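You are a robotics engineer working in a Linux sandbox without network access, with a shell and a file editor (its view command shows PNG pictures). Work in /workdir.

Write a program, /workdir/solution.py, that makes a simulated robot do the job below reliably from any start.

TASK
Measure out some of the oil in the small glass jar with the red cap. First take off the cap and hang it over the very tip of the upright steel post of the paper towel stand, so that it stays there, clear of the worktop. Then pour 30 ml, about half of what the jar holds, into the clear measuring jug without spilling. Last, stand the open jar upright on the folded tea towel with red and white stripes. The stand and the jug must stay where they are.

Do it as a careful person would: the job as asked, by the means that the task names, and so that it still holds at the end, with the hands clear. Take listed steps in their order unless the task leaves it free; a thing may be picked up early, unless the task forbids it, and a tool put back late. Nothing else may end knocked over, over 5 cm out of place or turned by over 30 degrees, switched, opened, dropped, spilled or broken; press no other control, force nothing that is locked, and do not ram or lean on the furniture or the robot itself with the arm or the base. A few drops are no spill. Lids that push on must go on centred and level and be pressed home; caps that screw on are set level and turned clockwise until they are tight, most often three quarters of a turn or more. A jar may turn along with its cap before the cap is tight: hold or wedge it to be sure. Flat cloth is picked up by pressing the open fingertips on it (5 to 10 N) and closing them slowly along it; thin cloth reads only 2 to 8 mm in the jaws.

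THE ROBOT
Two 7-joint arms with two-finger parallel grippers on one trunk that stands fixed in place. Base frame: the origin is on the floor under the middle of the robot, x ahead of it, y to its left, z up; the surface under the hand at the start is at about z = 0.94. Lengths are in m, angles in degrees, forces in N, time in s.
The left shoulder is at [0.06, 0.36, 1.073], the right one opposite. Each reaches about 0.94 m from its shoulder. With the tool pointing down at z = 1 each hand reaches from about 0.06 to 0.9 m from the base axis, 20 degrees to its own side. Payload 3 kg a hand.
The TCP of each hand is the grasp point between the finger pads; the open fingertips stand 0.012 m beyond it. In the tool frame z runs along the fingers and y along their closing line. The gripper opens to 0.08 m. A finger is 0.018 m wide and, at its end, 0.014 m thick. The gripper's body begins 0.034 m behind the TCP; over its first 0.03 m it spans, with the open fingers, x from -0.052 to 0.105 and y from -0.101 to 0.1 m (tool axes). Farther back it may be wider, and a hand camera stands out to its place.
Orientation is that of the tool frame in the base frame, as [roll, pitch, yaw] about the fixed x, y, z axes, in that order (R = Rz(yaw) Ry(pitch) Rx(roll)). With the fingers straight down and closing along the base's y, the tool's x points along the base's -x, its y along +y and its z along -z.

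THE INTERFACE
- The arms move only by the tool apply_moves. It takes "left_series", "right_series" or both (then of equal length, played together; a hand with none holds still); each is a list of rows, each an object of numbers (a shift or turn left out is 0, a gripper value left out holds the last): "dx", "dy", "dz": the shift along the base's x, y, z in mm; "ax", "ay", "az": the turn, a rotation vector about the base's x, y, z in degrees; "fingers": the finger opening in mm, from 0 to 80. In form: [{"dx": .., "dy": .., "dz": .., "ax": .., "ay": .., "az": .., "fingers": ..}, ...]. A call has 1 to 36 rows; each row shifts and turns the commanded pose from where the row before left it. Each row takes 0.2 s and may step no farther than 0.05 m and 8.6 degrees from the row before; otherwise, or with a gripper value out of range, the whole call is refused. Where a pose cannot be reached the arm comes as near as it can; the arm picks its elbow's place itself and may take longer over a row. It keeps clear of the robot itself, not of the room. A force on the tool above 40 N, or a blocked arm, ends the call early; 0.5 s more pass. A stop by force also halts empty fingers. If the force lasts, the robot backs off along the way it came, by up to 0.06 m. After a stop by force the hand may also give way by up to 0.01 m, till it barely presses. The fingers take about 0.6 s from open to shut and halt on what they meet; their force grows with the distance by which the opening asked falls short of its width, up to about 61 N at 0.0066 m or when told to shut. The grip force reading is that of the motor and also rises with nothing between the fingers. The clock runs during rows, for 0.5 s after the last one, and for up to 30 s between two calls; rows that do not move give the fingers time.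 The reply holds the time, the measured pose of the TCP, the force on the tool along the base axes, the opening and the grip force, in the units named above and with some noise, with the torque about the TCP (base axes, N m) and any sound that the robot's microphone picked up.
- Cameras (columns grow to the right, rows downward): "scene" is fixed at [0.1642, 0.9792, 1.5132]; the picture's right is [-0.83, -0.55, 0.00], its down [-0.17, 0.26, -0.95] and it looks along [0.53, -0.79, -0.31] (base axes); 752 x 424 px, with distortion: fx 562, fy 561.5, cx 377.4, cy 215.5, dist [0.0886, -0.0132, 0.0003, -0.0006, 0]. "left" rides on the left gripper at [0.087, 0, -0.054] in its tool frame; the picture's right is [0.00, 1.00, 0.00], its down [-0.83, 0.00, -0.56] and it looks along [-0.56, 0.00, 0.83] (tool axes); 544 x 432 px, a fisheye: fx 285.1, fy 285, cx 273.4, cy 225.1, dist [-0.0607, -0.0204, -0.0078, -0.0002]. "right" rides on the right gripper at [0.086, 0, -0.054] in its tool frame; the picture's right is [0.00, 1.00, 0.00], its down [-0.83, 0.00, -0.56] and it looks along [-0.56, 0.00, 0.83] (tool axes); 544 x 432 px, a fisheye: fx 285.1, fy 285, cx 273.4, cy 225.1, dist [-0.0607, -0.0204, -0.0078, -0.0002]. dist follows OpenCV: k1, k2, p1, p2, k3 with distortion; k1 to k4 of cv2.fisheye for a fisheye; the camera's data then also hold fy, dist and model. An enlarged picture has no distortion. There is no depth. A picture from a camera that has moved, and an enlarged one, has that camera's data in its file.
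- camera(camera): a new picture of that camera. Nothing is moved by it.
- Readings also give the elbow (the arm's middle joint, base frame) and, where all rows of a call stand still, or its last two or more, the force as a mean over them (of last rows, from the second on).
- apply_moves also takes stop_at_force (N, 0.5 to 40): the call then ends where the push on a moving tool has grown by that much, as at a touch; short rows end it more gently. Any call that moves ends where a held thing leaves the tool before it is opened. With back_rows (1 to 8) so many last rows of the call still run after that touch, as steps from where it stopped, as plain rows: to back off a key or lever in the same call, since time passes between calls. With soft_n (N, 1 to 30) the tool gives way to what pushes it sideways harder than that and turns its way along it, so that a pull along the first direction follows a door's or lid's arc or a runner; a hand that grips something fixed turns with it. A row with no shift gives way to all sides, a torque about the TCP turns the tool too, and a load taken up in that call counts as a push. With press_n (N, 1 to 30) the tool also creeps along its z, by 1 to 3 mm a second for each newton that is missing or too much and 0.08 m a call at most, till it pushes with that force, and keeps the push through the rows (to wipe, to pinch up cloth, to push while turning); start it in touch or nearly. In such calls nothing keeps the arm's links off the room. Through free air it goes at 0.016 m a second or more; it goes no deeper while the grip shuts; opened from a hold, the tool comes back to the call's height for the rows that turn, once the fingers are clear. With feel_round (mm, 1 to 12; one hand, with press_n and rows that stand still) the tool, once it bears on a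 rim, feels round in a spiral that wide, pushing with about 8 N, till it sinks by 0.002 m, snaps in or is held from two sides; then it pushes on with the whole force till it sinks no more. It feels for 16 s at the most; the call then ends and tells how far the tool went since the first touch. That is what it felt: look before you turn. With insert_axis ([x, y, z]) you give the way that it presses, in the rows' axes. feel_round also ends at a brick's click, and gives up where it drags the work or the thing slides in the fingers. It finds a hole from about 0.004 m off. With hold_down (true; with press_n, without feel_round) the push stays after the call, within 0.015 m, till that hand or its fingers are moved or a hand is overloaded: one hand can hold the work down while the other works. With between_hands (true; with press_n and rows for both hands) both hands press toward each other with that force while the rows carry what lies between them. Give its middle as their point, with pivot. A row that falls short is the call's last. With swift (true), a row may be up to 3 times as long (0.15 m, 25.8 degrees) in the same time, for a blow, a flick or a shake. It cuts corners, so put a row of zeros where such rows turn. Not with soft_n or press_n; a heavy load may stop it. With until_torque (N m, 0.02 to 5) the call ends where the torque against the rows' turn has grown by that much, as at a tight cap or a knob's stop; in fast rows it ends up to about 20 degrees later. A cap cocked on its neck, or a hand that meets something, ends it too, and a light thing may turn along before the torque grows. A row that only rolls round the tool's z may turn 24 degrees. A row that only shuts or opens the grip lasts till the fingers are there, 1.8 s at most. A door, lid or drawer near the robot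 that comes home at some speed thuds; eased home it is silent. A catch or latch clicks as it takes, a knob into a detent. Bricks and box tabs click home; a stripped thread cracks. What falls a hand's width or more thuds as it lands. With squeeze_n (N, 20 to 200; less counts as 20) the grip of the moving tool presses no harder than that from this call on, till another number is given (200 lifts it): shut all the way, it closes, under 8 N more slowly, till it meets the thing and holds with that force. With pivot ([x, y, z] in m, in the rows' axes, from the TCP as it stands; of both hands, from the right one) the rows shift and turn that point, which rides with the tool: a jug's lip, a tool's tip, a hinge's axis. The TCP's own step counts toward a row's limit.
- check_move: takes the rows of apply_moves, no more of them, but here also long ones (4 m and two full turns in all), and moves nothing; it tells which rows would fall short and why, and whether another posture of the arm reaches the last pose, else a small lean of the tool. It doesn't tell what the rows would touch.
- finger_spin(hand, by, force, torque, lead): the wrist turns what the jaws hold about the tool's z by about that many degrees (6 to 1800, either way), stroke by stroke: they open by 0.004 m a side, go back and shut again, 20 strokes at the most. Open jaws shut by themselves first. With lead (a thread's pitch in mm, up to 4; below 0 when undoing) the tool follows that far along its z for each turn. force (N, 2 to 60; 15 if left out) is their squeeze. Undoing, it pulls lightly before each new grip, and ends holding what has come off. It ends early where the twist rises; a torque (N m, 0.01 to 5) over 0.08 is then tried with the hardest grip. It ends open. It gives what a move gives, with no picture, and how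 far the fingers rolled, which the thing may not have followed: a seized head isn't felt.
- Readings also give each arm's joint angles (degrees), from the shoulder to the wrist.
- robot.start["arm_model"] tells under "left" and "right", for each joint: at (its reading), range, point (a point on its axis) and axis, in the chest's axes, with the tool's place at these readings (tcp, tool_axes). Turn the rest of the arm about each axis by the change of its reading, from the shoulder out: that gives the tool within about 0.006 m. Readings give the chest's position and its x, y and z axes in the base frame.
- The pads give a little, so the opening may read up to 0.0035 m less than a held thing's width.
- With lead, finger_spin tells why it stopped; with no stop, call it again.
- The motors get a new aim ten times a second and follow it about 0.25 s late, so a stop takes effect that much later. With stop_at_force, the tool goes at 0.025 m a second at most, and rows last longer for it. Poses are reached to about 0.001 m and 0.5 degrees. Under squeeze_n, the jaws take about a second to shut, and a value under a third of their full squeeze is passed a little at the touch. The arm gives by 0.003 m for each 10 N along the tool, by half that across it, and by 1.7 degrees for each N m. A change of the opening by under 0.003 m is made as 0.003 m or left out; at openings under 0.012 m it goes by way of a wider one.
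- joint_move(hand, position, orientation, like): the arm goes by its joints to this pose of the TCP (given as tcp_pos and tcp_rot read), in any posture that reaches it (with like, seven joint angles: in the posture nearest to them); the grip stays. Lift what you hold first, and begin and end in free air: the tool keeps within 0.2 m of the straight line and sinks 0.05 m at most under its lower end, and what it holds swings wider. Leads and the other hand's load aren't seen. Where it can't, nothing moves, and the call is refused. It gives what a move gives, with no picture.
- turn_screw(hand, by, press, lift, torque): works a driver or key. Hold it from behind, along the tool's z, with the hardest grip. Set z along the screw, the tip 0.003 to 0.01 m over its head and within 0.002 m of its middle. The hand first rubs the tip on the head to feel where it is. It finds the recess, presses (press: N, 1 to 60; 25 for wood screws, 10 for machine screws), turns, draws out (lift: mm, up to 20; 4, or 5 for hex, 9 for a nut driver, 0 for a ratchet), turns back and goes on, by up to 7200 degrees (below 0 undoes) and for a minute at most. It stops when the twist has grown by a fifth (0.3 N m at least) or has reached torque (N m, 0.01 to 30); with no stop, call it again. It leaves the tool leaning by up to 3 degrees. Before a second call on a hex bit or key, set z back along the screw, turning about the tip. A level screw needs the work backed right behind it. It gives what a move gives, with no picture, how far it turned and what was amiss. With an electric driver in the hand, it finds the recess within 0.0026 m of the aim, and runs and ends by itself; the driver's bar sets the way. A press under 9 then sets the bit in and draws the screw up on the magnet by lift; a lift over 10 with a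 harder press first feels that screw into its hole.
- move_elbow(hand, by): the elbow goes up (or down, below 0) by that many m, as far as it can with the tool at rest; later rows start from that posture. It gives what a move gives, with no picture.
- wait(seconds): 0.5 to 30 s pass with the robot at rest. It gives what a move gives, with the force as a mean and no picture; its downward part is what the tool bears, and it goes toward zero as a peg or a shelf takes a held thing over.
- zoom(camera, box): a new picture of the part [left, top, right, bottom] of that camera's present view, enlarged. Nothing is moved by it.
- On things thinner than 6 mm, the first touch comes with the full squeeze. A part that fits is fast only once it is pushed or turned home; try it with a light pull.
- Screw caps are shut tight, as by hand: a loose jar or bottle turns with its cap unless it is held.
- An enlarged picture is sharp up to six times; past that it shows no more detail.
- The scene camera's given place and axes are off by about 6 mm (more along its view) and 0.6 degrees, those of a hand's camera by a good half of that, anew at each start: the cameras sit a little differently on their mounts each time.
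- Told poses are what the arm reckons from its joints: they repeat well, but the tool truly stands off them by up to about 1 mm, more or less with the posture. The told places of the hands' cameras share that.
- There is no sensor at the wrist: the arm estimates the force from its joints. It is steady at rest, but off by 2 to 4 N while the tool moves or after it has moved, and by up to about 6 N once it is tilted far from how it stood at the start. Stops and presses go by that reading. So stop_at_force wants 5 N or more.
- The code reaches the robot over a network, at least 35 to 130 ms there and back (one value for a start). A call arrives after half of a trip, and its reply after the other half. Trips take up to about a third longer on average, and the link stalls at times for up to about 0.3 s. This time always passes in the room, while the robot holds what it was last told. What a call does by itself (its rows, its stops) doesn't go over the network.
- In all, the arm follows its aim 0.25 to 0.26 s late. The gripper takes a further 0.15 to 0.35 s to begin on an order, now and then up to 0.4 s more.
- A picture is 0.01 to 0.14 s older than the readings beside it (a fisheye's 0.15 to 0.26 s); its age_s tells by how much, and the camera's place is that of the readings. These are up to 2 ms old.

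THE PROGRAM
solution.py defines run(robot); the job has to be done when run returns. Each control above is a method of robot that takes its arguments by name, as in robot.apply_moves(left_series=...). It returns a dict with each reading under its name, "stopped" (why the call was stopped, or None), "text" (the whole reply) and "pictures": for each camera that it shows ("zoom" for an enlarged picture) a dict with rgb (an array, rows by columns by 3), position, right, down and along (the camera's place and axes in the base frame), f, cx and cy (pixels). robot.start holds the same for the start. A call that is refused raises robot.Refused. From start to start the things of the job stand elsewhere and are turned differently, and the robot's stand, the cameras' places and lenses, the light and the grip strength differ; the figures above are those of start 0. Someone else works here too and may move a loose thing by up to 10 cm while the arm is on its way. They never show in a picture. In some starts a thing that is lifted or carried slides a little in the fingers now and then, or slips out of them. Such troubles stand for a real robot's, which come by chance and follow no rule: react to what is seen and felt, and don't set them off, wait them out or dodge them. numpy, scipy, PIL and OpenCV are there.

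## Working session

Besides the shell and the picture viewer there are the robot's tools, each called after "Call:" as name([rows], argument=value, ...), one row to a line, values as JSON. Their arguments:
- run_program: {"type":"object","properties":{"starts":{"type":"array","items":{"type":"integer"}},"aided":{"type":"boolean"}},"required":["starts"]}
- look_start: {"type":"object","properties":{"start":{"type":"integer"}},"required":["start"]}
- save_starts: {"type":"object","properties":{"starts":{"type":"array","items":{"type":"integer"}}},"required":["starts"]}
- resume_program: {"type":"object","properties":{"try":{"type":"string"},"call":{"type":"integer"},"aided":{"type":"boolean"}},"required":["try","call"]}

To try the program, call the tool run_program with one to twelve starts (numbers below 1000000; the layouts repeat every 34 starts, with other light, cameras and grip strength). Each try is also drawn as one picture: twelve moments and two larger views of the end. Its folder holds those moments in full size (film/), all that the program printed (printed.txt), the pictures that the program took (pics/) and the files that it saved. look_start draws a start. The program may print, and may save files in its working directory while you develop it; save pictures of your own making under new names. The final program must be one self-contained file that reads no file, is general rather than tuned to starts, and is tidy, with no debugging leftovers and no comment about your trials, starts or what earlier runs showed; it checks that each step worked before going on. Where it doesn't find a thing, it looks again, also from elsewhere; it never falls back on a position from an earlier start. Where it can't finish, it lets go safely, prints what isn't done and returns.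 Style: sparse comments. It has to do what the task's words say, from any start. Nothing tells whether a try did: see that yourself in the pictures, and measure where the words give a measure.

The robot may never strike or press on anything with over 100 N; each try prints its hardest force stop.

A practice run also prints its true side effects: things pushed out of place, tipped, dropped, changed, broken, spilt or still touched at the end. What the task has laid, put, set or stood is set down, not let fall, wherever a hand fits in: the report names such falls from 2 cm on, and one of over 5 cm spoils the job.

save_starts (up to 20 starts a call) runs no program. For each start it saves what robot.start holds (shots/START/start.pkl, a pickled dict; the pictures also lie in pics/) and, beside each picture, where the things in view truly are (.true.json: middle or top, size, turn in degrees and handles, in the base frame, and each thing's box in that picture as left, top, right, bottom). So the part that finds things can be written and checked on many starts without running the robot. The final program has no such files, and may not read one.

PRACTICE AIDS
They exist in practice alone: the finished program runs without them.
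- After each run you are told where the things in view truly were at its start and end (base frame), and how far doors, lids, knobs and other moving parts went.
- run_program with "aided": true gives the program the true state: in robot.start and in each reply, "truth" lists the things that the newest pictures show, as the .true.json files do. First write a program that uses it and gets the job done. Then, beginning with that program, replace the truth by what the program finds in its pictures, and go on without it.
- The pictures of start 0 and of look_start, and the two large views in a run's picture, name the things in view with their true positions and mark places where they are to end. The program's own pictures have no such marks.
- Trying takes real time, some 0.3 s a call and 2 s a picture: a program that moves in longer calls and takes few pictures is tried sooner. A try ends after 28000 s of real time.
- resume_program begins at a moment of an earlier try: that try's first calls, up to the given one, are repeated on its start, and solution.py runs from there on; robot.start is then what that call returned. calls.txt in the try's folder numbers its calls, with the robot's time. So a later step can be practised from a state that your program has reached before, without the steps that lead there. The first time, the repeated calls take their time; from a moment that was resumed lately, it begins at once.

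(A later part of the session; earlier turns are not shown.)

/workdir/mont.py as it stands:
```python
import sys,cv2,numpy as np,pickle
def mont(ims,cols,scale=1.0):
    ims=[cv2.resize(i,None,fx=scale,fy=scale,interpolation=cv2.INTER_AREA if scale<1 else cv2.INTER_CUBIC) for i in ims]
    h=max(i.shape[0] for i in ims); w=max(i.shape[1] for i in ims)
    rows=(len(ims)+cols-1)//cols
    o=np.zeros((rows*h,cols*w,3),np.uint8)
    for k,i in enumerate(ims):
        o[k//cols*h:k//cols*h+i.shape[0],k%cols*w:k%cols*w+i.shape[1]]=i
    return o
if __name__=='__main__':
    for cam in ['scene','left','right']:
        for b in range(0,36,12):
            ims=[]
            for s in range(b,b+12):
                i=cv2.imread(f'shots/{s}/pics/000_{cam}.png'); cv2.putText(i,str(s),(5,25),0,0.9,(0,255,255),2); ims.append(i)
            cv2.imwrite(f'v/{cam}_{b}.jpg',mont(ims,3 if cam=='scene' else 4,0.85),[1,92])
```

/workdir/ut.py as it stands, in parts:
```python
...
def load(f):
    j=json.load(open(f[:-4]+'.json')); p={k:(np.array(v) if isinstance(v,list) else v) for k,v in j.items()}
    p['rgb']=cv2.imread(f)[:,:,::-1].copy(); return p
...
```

View /workdir/v/a.jpg

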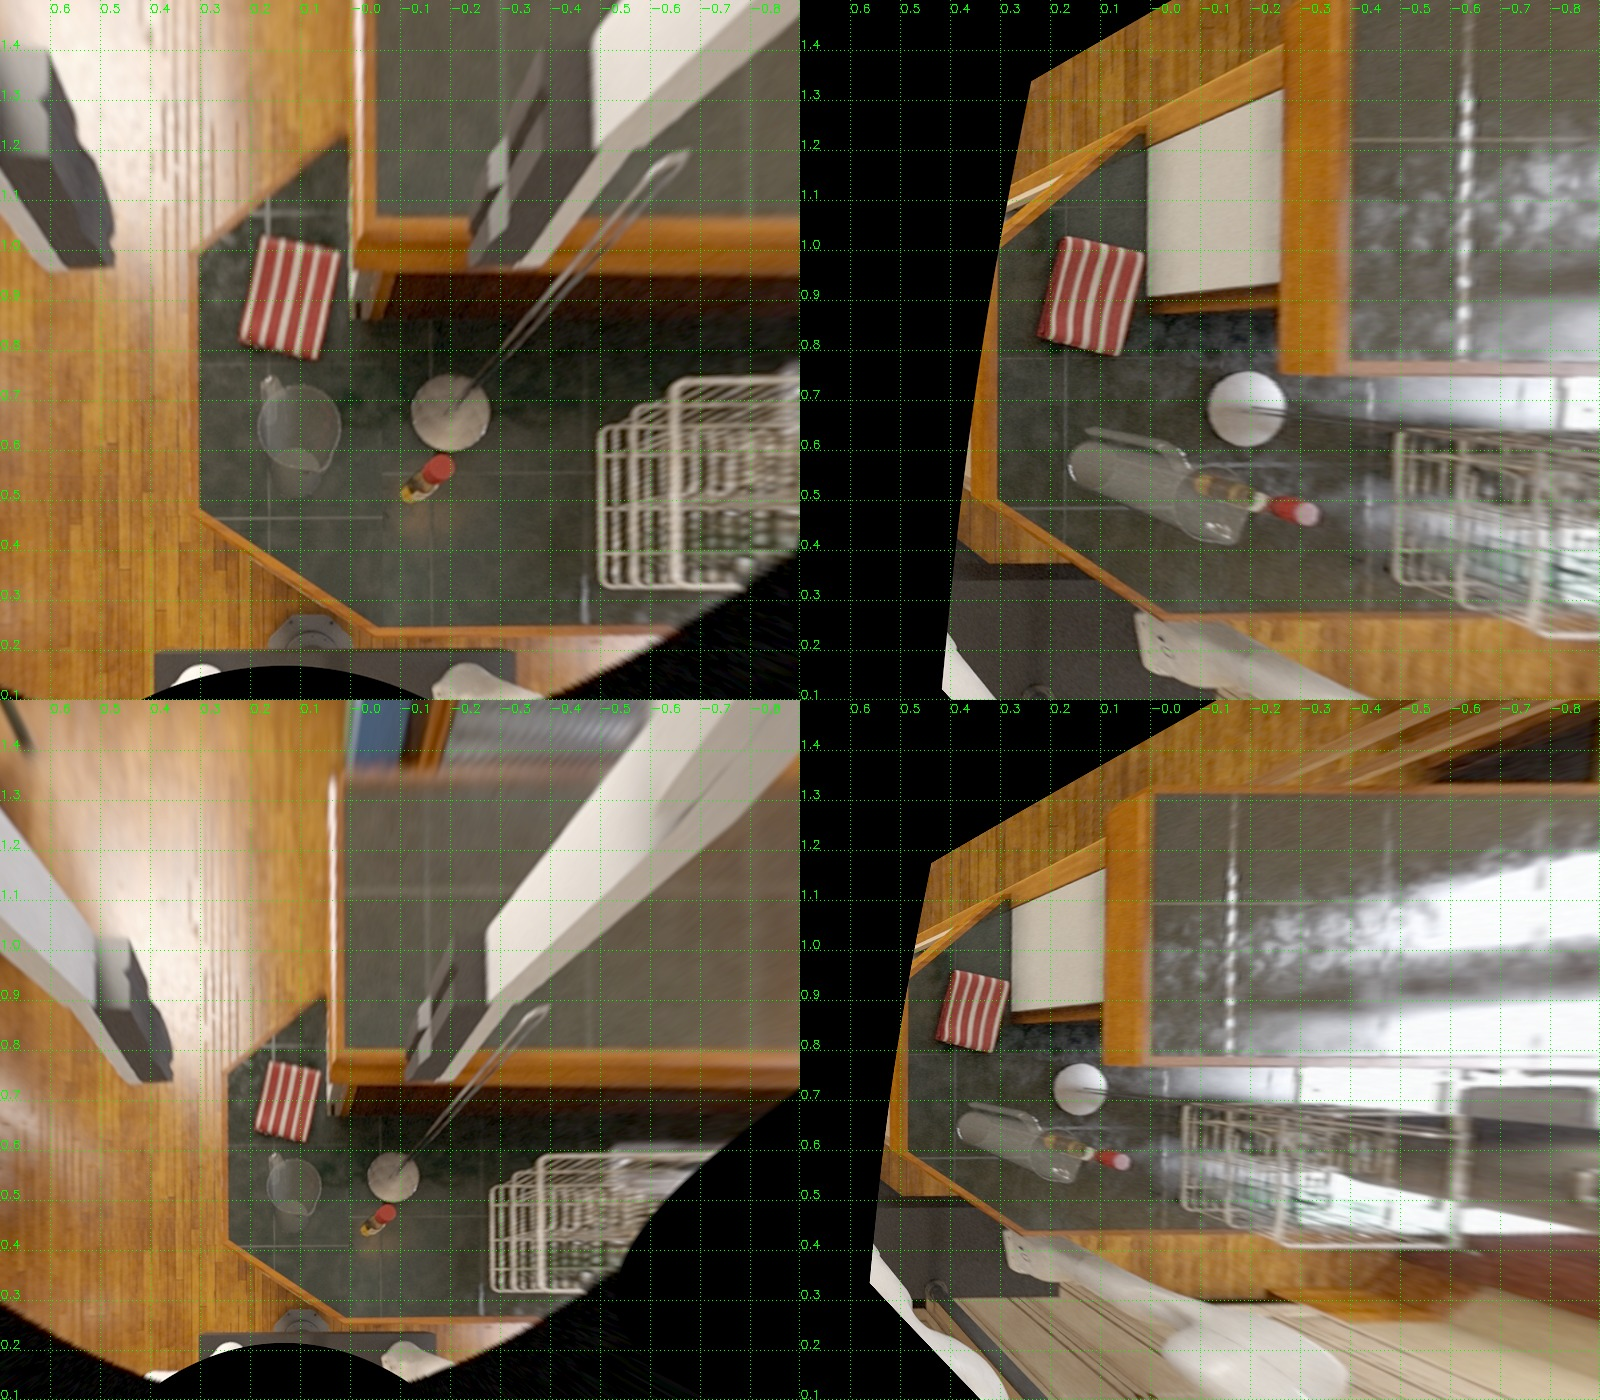

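```bash
cd /workdir; mkdir -p src; cat > src/a_geom.py <<'E'
"""Uncap the oil jar, hang the cap on the post, pour 30 ml into the jug, stand the jar on the towel."""
import warnings

import cv2
import numpy as np
from scipy import ndimage, optimize
from scipy.spatial.transform import Rotation

UP = np.array([0.0, 0.0, 1.0])
OTHER = {"left": "right", "right": "left"}


class Trouble(Exception):
    """A step could not be done."""


# ---------------------------------------------------------------- geometry

def unit(v):
    v = np.asarray(v, float)
    return v / np.linalg.norm(v, axis=-1, keepdims=True)


def heading(azimuth):
    a = np.radians(azimuth)
    return np.array([np.cos(a), np.sin(a), 0.0])


def azimuth_of(v):
    return float(np.degrees(np.arctan2(v[1], v[0])))


def turn(axis, degrees):
    return Rotation.from_rotvec(unit(axis) * np.radians(degrees)).as_matrix()


def tool_axes(azimuth, pitch):
    """Fingers pointing along azimuth and pitched down, closing level, camera on the lower side."""
    z = heading(azimuth) * np.cos(np.radians(pitch)) - UP * np.sin(np.radians(pitch))
    y = heading(azimuth + 90)
    return np.column_stack([np.cross(y, z), y, z])


def between(a, b, share):
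    """The pose that lies a share of the way from pose a to pose b."""
    w = Rotation.from_matrix(b[1] @ a[1].T).as_rotvec()
    return a[0] + share * (b[0] - a[0]), Rotation.from_rotvec(share * w).as_matrix() @ a[1]


def gap(a, b):
    """Distance in m and angle in degrees between two poses."""
    return np.linalg.norm(b[0] - a[0]), np.degrees(Rotation.from_matrix(b[1] @ a[1].T).magnitude())

E
cat > src/b_arm.py <<'E'

# ---------------------------------------------------------------- arm model

STRAIGHT_UP = np.radians([0, 0, 0, 0, 0, 180, 0])
# Link number, centre from the shoulder with the arm straight up, radius.
LINK_BALLS = np.array([
    [2, 0, 0, .12, .06], [2, 0, 0, .17, .06],
    [3, 0, 0, .22, .06], [3, .03, .02, .27, .058], [3, .083, .06, .316, .056], [3, .083, .01, .316, .056],
    [4, .083, -.06, .316, .056], [4, .03, -.015, .37, .058], [4, 0, 0, .42, .06],
    [5, 0, 0, .47, .058], [5, 0, .04, .52, .05], [5, 0, .075, .57, .038], [5, 0, .085, .63, .04],
    [5, 0, .082, .7, .05], [5, 0, .035, .7, .054],
    [6, 0, -.005, .7, .05], [6, .045, 0, .69, .05], [6, .088, 0, .735, .046], [6, .088, 0, .69, .048]])
# Centre in the tool frame and radius; the last four are the fingers.
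HAND_BALLS = np.array(
    [[0, y, z, .027] for y in (-.078, -.04, 0, .04, .078) for z in (-.056, -.08)]
    + [[0, 0, -.125, .047], [0, 0, -.16, .047], [0, .062, -.122, .028], [0, -.062, -.122, .028],
       [-.036, 0, -.058, .025], [.09, 0, -.057, .02], [.06, 0, -.078, .013],
       [0, .047, 0, .013], [0, -.047, 0, .013], [0, .053, -.02, .016], [0, -.053, -.02, .016]])


class Arm:
    """Kinematics of one arm; every method takes a stack of postures in radians."""

    def __init__(self, start, hand):
        model = start["arm_model"][hand]
        axes, origin = np.array(start["chest axes"]).T, np.array(start["chest position"])
        self.limits = np.radians(model["range"]).T
        self.at = np.radians(model["at"])
        self.points = np.array(model["point"]) @ axes.T + origin
        self.axes = unit(np.array(model["axis"]) @ axes.T)
        self.tcp = axes @ model["tcp"] + origin
        self.tool = Rotation.from_matrix(axes @ np.array(model["tool_axes"]).T).as_matrix()
        self.shoulder = self.points[0]
        R, t = self.links(STRAIGHT_UP)
        link = LINK_BALLS[:, 0].astype(int)
        centres = np.einsum("sji,sj->si", R[0, link], LINK_BALLS[:, 1:4] + self.shoulder - t[0, link])
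        self.ball_link = np.r_[link, np.full(len(HAND_BALLS), 7)]
        self.ball_at = np.vstack([centres, HAND_BALLS[:, :3] @ self.tool.T + self.tcp])
        self.radii = np.r_[LINK_BALLS[:, 4], HAND_BALLS[:, 3]]

    def links(self, q):
        q = np.atleast_2d(q)
        R, t = [np.tile(np.eye(3), (len(q), 1, 1))], [np.zeros((len(q), 3))]
        for point, axis, angle in zip(self.points, self.axes, (q - self.at).T):
            K = np.cross(np.eye(3), axis)
            r = np.eye(3) + np.sin(angle)[:, None, None] * K + (1 - np.cos(angle))[:, None, None] * (K @ K)
            t.append(t[-1] + np.einsum("nij,nj->ni", R[-1], point - r @ point))
            R.append(R[-1] @ r)
        return np.stack(R, 1), np.stack(t, 1)

    def pose(self, q):
        R, t = self.links(q)
        return R[:, 7] @ self.tcp + t[:, 7], R[:, 7] @ self.tool

    def balls(self, q):
        R, t = self.links(q)
        return np.einsum("nsij,sj->nsi", R[:, self.ball_link], self.ball_at) + t[:, self.ball_link]

    def solve(self, pose, seeds, steps=60):
        """The postures nearest to the seeds that give the pose, and which of them truly do."""
        q = np.array(np.atleast_2d(seeds), float)
        low, high = self.limits[0] + 0.05, self.limits[1] - 0.05
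        for _ in range(steps):
            R, t = self.links(q)
            tcp = R[:, 7] @ self.tcp + t[:, 7]
            twist = Rotation.from_matrix(pose[1] @ (R[:, 7] @ self.tool).transpose(0, 2, 1)).as_rotvec()
            miss = np.hstack([pose[0] - tcp, 0.3 * twist])
            good = np.linalg.norm(miss, axis=1) < 3e-4
            if good.all():
                break
            axes = np.einsum("nkij,kj->nki", R[:, :7], self.axes)
            points = np.einsum("nkij,kj->nki", R[:, :7], self.points) + t[:, :7]
            J = np.concatenate([np.cross(axes, tcp[:, None] - points), 0.3 * axes], axis=2)
            step = (J @ np.linalg.solve(J.transpose(0, 2, 1) @ J + 2e-4 * np.eye(6), miss[..., None]))[..., 0]
            step *= np.minimum(1, 0.35 / (np.abs(step).max(1, keepdims=True) + 1e-9))
            q = np.clip(q + step * ~good[:, None], low, high)
        return q, good

    def follow(self, q, poses):
        """The postures along straight moves through the poses, and which of the runs get through."""
        q = np.atleast_2d(q)
        last = tuple(x[0] for x in self.pose(q[:1]))
        path, good = [q], np.ones(len(q), bool)
        for pose in poses:
            distance, angle = gap(last, pose)
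            count = int(max(distance / 0.025, angle / 8)) + 1
            for share in np.arange(1, count + 1) / count:
                q, reached = self.solve(between(last, pose, share), q, steps=10)
                good &= reached
                path.append(q)
            last = pose
        return np.stack(path, 1), good

    def slack(self, q):
        """How far the nearest joint is from its limit."""
        return np.minimum(q - self.limits[0], self.limits[1] - q).min(-1)

E
cat > t1.py <<'E'
exec(open('src/a_geom.py').read()); exec(open('src/b_arm.py').read())
import pickle,re,time
np.set_printoptions(precision=1,suppress=True,linewidth=150)
d=pickle.load(open('shots/24/start.pkl','rb'))
A={h:Arm(d,h) for h in OTHER}
for run in ('004_start24','006_start24','007_start24'):
    last={}
    for l in open(f'runs/{run}/printed.txt'):
        m=re.match(r'(\w*) t \S+ (left|right) .* q (\[.*?\])',l)
        if not m: continue
        h=m[2]; q=np.radians(eval(m[3]))
        if h in last and m[1]=='move' and np.abs(q-last[h]).max()>.3:
            p,R=A[h].pose(q); t=time.time(); path,g=A[h].follow(last[h],[(p[0],R[0])])
            print(h,g,np.degrees(q-last[h]),np.degrees(path[0,-1]-q),round(time.time()-t,3))
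        last[h]=q
E
python3 t1.py
```

```text
right [ True] [ -1.   -3.7   0.3 -30.    0.4  33.7  -0.3] [ 0.8  0.  -0.7  0.  -0.1 -0.   0.1] 0.01
left [ True] [  9.9   8.9  14.1  -7.5  19.5 -14.   -3. ] [ 1.  -0.1 -0.9 -0.  -0.1 -0.3 -0.1] 0.007
right [ True] [  0.4   0.1  -0.4  -0.4   0.    0.5 -18.1] [ 0.1  0.  -0.1 -0.  -0.   0.   0. ] 0.002
right [ True] [-1.8  0.1  1.7 -0.2  0.3  0.2 79.3] [ 0.6  0.  -0.5  0.  -0.  -0.  -0. ] 0.006
right [ True] [-1.8 -0.2  1.8  0.3  0.  -0.2 79.9] [ 0.5 -0.  -0.5  0.  -0.  -0.  -0. ] 0.006
right [ True] [  8.7 -24.5 -13.   43.   47.6 -59.1 -32.6] [-0.2 -0.   0.2 -0.   0.1  0.1 -0.1] 0.007
right [ True] [-34.1  -3.4  17.    3.2 -24.2 -14.6  43.7] [-0.1 -0.   0.1 -0.   0.1  0.  -0.1] 0.007
right [ True] [ -2.2  50.2   7.8 -46.7 -41.6  -0.8  27.6] [-1.6  0.3  2.  -0.1 -1.5  0.2  0.9] 0.01
right [ True] [  8.8 -49.7 -21.4  38.6  38.7  13.3 -35.7] [-1.8 -0.2  1.4 -0.2  2.1  0.6 -1.4] 0.011
left [ True] [ 20.6 -15.9  14.1  21.5  57.  -11.7 -12.2] [-1.4  0.1  1.3  0.   0.2  0.4  0.1] 0.013
left [ True] [-20.6  15.7 -14.1 -21.4 -57.1  11.6  12.2] [ 1.6 -0.  -1.6  0.  -0.1 -0.   0. ] 0.013
left [ True] [ 21.2 -16.   13.4  21.7  57.2 -11.7 -12.4] [-2.1  0.1  1.9  0.   0.3  0.6  0.1] 0.013
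left [ True] [-20.6  16.  -14.1 -21.6 -57.   11.5  12. ] [ 1.6 -0.  -1.6  0.  -0.  -0.   0. ] 0.013
left [ True] [ 21.4 -15.7  13.   21.7  57.7 -11.2 -12.9] [-2.3  0.1  2.1  0.   0.3  0.6  0.1] 0.013
left [ True] [-20.6  16.1 -14.1 -22.  -57.4  11.8  12.4] [ 1.6 -0.  -1.6  0.  -0.  -0.   0. ] 0.013
left [ True] [ 21.  -16.3  13.7  22.1  57.6 -12.1 -12.1] [-1.9  0.1  1.7  0.   0.3  0.5  0.1] 0.013
left [ True] [-20.5  15.9 -14.  -21.7 -57.6  11.5  12. ] [ 1.6 -0.  -1.5  0.  -0.1 -0.   0. ] 0.013
left [ True] [ 21.7 -16.3  13.   21.8  56.9 -12.2 -11.6] [-2.7  0.2  2.4  0.   0.4  0.7  0.1] 0.013
left [ True] [-20.5  16.3 -14.2 -21.7 -56.9  12.   11.4] [ 1.6 -0.  -1.6  0.  -0.  -0.   0. ] 0.013
left [ True] [ 22.2 -15.9  12.3  21.7  57.5 -11.5 -12.2] [-3.2  0.2  2.8  0.   0.4  0.8  0.2] 0.013
```

```bash
cd /workdir; cat > src/c_cam.py <<'E'

# ---------------------------------------------------------------- pictures

def project(picture, points):
    """Pixel places of points; those behind the camera fall far outside."""
    d = np.asarray(points, float) - picture["position"]
    x, y, z = d @ picture["right"], d @ picture["down"], d @ picture["along"]
    k = picture.get("dist")
    if picture.get("model") == "fisheye":
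        r = np.hypot(x, y) + 1e-12
        t = np.arctan2(r, z)
        seen = t < 1.15
        scale = t * np.polyval([k[3], k[2], k[1], k[0], 1], t * t) / r
    else:
        seen = z > 0.5 * np.hypot(x, y) if k is not None else z > 1e-3
        scale = 1 / np.maximum(z, 1e-3)
        if k is not None:
            scale = scale * np.polyval([k[4], k[1], k[0], 1], (x * x + y * y) * scale ** 2)
    u = picture["cx"] + picture["f"] * x * scale
    v = picture["cy"] + picture.get("fy", picture["f"]) * y * scale
    return np.where(seen[..., None], np.stack([u, v], -1), -1e4)


def sample(picture, points, image=None):
    """Colours at a two-dimensional array of points, nan where the picture shows nothing."""
    image = picture["rgb"] if image is None else image
    uv = project(picture, points).astype(np.float32)
    return cv2.remap(image.astype(np.float32), uv[..., 0], uv[..., 1], cv2.INTER_LINEAR,
                     borderValue=(np.nan,) * 4)


def level_grid(centre, half, step, z):
    """Points of a level square; rows run along x and columns along y."""
    ticks = np.arange(-round(half / step), round(half / step) + 1) * step
    x, y = np.meshgrid(centre[0] + ticks, centre[1] + ticks, indexing="ij")
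    return np.dstack([x, y, np.full_like(x, z)])

E
cat > ut.py <<'E'
import json,pickle,glob,time,sys
for _f in sorted(glob.glob('src/*.py')): exec(compile(open(_f).read(),_f,'exec'))
from mont import mont
np.set_printoptions(precision=4,suppress=True,linewidth=170)
def load(f):
    j=json.load(open(f[:-4]+'.json')); p={k:(np.array(v) if isinstance(v,list) else v) for k,v in j.items()}
    p['rgb']=cv2.imread(f)[:,:,::-1].copy(); return p
def shot(s): return pickle.load(open(f'shots/{s}/start.pkl','rb'))
def truth(s):
    T={}
    for c in ['scene','left','right']:
        for t in json.load(open(f'shots/{s}/pics/000_{c}.true.json'))['things']: T.setdefault(t['name'],t)
    return T
def u8(im,g=1): return (255*(np.clip(np.nan_to_num(im),0,255)/255.)**g).astype(np.uint8)
def save(f,im): cv2.imwrite(f,im[:,:,::-1] if im.ndim==3 else im,[1,92])
E
cat > t2.py <<'E'
exec(open('ut.py').read())
POLY=np.array([[0,-.6],[0,0],[.235,.35],[.745,.35],[.93,.13]])
def warm(pic):
    c=pic['rgb'].astype(np.float32)
    return np.clip(((c[...,0]-c[...,2])/(c[...,0]+c[...,2]+20)-.15)/.2,0,1)
def fit(pics):
    pts=[];nr=[]
    for a,b in zip(POLY[:-1],POLY[1:]):
        n=int(np.linalg.norm(b-a)/.02); t=unit(b-a)
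        for s in (np.arange(n)+.5)/n: pts.append(a+s*(b-a)); nr.append([-t[1],t[0]])
    pts=np.array(pts);nr=np.array(nr)
    G=level_grid([.6,0],1.2,.005,.94)
    W=[sample(p,G,warm(p)) for p in pics]
    W=np.nanmean(W,0); W=np.nan_to_num(W,nan=.5)
    def score(x,y,a,W,off):
        c,s=np.cos(a),np.sin(a); R=np.array([[c,-s],[s,c]])
        o=np.stack([x,y],-1)[...,None,:]
        f=lambda P: ndimage.map_coordinates(W,np.moveaxis((o+P@R.T-G[0,0,:2])/.005,-1,0),order=1,cval=.5)
        return (f(pts+off*nr)-f(pts-off*nr)).mean(-1)
    X,Y=np.meshgrid(np.arange(-.1,.7,.015),np.arange(-.6,.6,.015)); best=(-1,)
    for a in np.radians(np.arange(-60,61,3)):
        S=score(X,Y,a,W,.015); k=S.argmax()
        if S.flat[k]>best[0]: best=(S.flat[k],X.flat[k],Y.flat[k],a)
    Wb=cv2.GaussianBlur(W,(0,0),1.5)
    r=optimize.minimize(lambda v:-score(v[0],v[1],v[2],Wb,.006),best[1:],method='Nelder-Mead',options={'initial_simplex':np.array(best[1:])+np.vstack([np.zeros(3),np.diag([.01,.01,.02])])})
    return r.x,best[0],-r.fun
F={}
warnings.simplefilter('ignore')
for s in range(40):
    P=shot(s)['pictures']; x,a,b=fit([P['left'],P['right']]); F[s]=x
    T=truth(s); c,sn=np.cos(x[2]),np.sin(x[2]); loc=lambda n:((np.array(T[n]['centre'][:2])-x[:2])@np.array([[c,-sn],[sn,c]])).round(3)
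    print(s,x[:2],round(np.degrees(x[2]),1),round(a,2),round(b,2),'jar',loc('lid'),'stand',loc('paper towel stand'),'jug',loc('measuring jug'),'towel',loc('folded tea towel'),loc('drinking glass') if 'drinking glass' in T else '')
pickle.dump(F,open('isl.pkl','wb'))
E
python3 t2.py
```

```text
0 [0.3056 0.0957] -0.2 0.75 0.39 jar [ 0.252 -0.021] stand [ 0.329 -0.255] jug [0.244 0.179] towel [0.563 0.276] 
1 [0.3034 0.0433] 0.3 0.8 0.43 jar [ 0.125 -0.064] stand [ 0.384 -0.094] jug [0.232 0.208] towel [0.568 0.206] 
2 [ 0.253  -0.0625] 0.4 0.88 0.41 jar [ 0.207 -0.038] stand [ 0.467 -0.109] jug [0.223 0.201] towel [0.595 0.204] 
3 [ 0.4047 -0.0083] -0.1 0.78 0.38 jar [ 0.129 -0.188] stand [ 0.4  -0.06] jug [0.241 0.18 ] towel [0.5   0.182] [ 0.143 -0.472]
4 [ 0.2501 -0.0535] 0.4 0.87 0.46 jar [ 0.266 -0.064] stand [ 0.421 -0.141] jug [0.322 0.17 ] towel [0.651 0.171] 
5 [0.3002 0.0449] 0.2 0.76 0.41 jar [ 0.182 -0.291] stand [ 0.362 -0.041] jug [0.221 0.199] towel [0.535 0.207] 
6 [0.2533 0.3141] 45.0 0.79 0.41 jar [ 0.134 -0.276] stand [ 0.392 -0.128] jug [0.231 0.156] towel [0.597 0.203] 
7 [0.404 0.046] -0.0 0.69 0.37 jar [ 0.079 -0.157] stand [ 0.435 -0.288] jug [0.32 0.07] towel [0.557 0.281] 
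8 [ 0.3088 -0.0084] 0.2 0.76 0.39 jar [ 0.132 -0.081] stand [ 0.362 -0.154] jug [0.324 0.235] towel [0.551 0.19 ] 
9 [0.401  0.0466] 0.0 0.76 0.37 jar [ 0.241 -0.11 ] stand [ 0.412 -0.262] jug [0.264 0.17 ] towel [0.562 0.198] 
10 [0.351  0.0939] 0.0 0.8 0.42 jar [ 0.046 -0.032] stand [ 0.265 -0.094] jug [0.239 0.174] towel [0.493 0.203] 
11 [0.352  0.0453] -0.1 0.83 0.41 jar [ 0.037 -0.048] stand [ 0.448 -0.231] jug [0.233 0.167] towel [0.477 0.206] 
12 [0.401  0.0461] -0.0 0.72 0.38 jar [ 0.155 -0.052] stand [ 0.332 -0.248] jug [0.252 0.092] towel [0.498 0.288] 
13 [0.3536 0.0416] 0.1 0.81 0.39 jar [ 0.155 -0.117] stand [ 0.431 -0.032] jug [0.234 0.097] towel [0.604 0.175] 
14 [ 0.306  -0.0086] -0.0 0.74 0.39 jar [ 0.25 -0.21] stand [ 0.412 -0.156] jug [0.219 0.092] towel [0.644 0.273] [ 0.141 -0.471]
15 [0.302  0.0926] 0.2 0.87 0.45 jar [ 0.161 -0.093] stand [ 0.334 -0.069] jug [0.29  0.142] towel [0.566 0.196] 
16 [ 0.3556 -0.0049] -0.2 0.74 0.37 jar [ 0.242 -0.269] stand [ 0.466 -0.227] jug [0.233 0.157] towel [0.603 0.272] 
17 [0.3094 0.047 ] -0.2 0.76 0.37 jar [ 0.063 -0.135] stand [ 0.468 -0.294] jug [0.238 0.168] towel [0.486 0.268] [ 0.139 -0.477]
18 [0.4041 0.1017] -0.3 0.79 0.42 jar [ 0.173 -0.245] stand [ 0.426 -0.142] jug [0.321 0.198] towel [0.573 0.169] 
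19 [0.2551 0.2387] 45.4 0.78 0.4 jar [ 0.039 -0.35 ] stand [ 0.36  -0.127] jug [0.272 0.081] towel [0.555 0.223] 
20 [0.3511 0.0961] -0.0 0.76 0.38 jar [ 0.144 -0.296] stand [ 0.423 -0.294] jug [0.222 0.123] towel [0.543 0.22 ] [ 0.146 -0.476]
21 [0.404  0.0522] -0.0 0.75 0.39 jar [ 0.122 -0.072] stand [ 0.29  -0.174] jug [0.226 0.15 ] towel [0.522 0.232] 
22 [ 0.304 -0.   ] -0.0 0.7 0.37 jar [ 0.216 -0.251] stand [ 0.432 -0.065] jug [0.24  0.157] towel [0.538 0.255] [ 0.143 -0.48 ]
23 [0.4092 0.0505] -0.3 0.68 0.34 jar [ 0.074 -0.024] stand [ 0.383 -0.102] jug [0.276 0.118] towel [0.472 0.266] 
24 [0.3017 0.0381] 0.4 0.74 0.37 jar [ 0.179 -0.118] stand [ 0.484 -0.096] jug [0.29  0.193] towel [0.65 0.26] 
25 [0.3549 0.0516] -0.1 0.68 0.33 jar [ 0.139 -0.271] stand [ 0.348 -0.216] jug [0.278 0.273] towel [0.544 0.266] 
26 [0.3514 0.0929] 0.1 0.71 0.36 jar [ 0.211 -0.246] stand [ 0.39  -0.153] jug [0.247 0.078] towel [0.354 0.303] [ 0.145 -0.473]
27 [ 0.3554 -0.0001] 0.1 0.81 0.41 jar [ 0.188 -0.053] stand [ 0.406 -0.133] jug [0.229 0.165] towel [0.568 0.239] 
28 [0.3538 0.0531] -0.3 0.76 0.42 jar [ 0.031 -0.315] stand [ 0.337 -0.281] jug [0.241 0.159] towel [0.553 0.227] 
29 [0.4065 0.0514] -0.3 0.71 0.37 jar [ 0.093 -0.275] stand [ 0.43  -0.181] jug [0.257 0.245] towel [0.548 0.234] 
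30 [0.3499 0.0497] -0.1 0.78 0.41 jar [ 0.28 -0.17] stand [ 0.433 -0.313] jug [0.233 0.208] towel [0.588 0.19 ] 
31 [0.4041 0.041 ] -0.0 0.73 0.39 jar [ 0.247 -0.27 ] stand [ 0.421 -0.164] jug [0.272 0.21 ] towel [0.561 0.216] 
32 [ 0.4979 -0.2852] 44.8 0.84 0.44 jar [ 0.171 -0.14 ] stand [ 0.473 -0.083] jug [0.25  0.075] towel [0.552 0.217] 
33 [0.399  0.0944] 0.2 0.75 0.39 jar [ 0.285 -0.178] stand [ 0.421 -0.161] jug [0.25 0.09] towel [0.585 0.229] 
34 [0.301  0.0961] -0.0 0.73 0.39 jar [ 0.257 -0.022] stand [ 0.333 -0.257] jug [0.249 0.178] towel [0.569 0.274] 
35 [0.3067 0.0475] -0.2 0.86 0.44 jar [ 0.123 -0.067] stand [ 0.382 -0.095] jug [0.226 0.205] towel [0.562 0.207] 
36 [ 0.2521 -0.0616] 0.0 0.8 0.39 jar [ 0.208 -0.038] stand [ 0.469 -0.107] jug [0.223 0.201] towel [0.595 0.206] 
37 [ 0.404 -0.001] -0.0 0.78 0.41 jar [ 0.129 -0.195] stand [ 0.401 -0.068] jug [0.242 0.172] towel [0.501 0.174] 
38 [ 0.2543 -0.0619] 0.2 0.89 0.47 jar [ 0.263 -0.055] stand [ 0.417 -0.132] jug [0.317 0.18 ] towel [0.646 0.182] 
39 [0.3044 0.0468] -0.1 0.75 0.4 jar [ 0.179 -0.291] stand [ 0.358 -0.041] jug [0.214 0.199] towel [0.529 0.208] [ 0.143 -0.477]
```

```bash
cd /workdir; cat > t3.py <<'E'
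exec(open('ut.py').read())
warnings.simplefilter('ignore')
F=pickle.load(open('isl.pkl','rb')); S={s:shot(s)['pictures'] for s in F}
out=[]
for z in (.94,1.07,1.135):
    X,Y=np.meshgrid(np.arange(1.2,-.1,-.002),np.arange(.5,-1.0,-.002),indexing='ij'); acc=[]
    for s,x in F.items():
        c,sn=np.cos(x[2]),np.sin(x[2])
        G=np.dstack([x[0]+c*X-sn*Y,x[1]+sn*X+c*Y,np.full_like(X,z)])
        for cam in (['left','right'] if z<1.1 else ['left','scene']):
            if s%2==0 or z>1.1: acc.append(sample(S[s][cam],G).astype(np.float16))
    im=u8(np.nanmean(np.array(acc),0,dtype=np.float32),.6)
    for x in np.arange(-.1,1.2,.1):
        v=int(round((1.2-x)/.002)); im[min(v,649),::4]=(0,255,0); cv2.putText(im,f'{x:.1f}',(0,v-2),0,.4,(0,255,0))
    for y in np.arange(-1,.5,.1):
        u=int(round((.5-y)/.002)); im[::4,min(u,749)]=(0,255,0); cv2.putText(im,f'{y:.1f}',(u,12),0,.4,(0,255,0))
    out.append(im)
save('v/a.jpg',mont(out,2,1.2))
E
python3 t3.py
```

```text
(no output)
```

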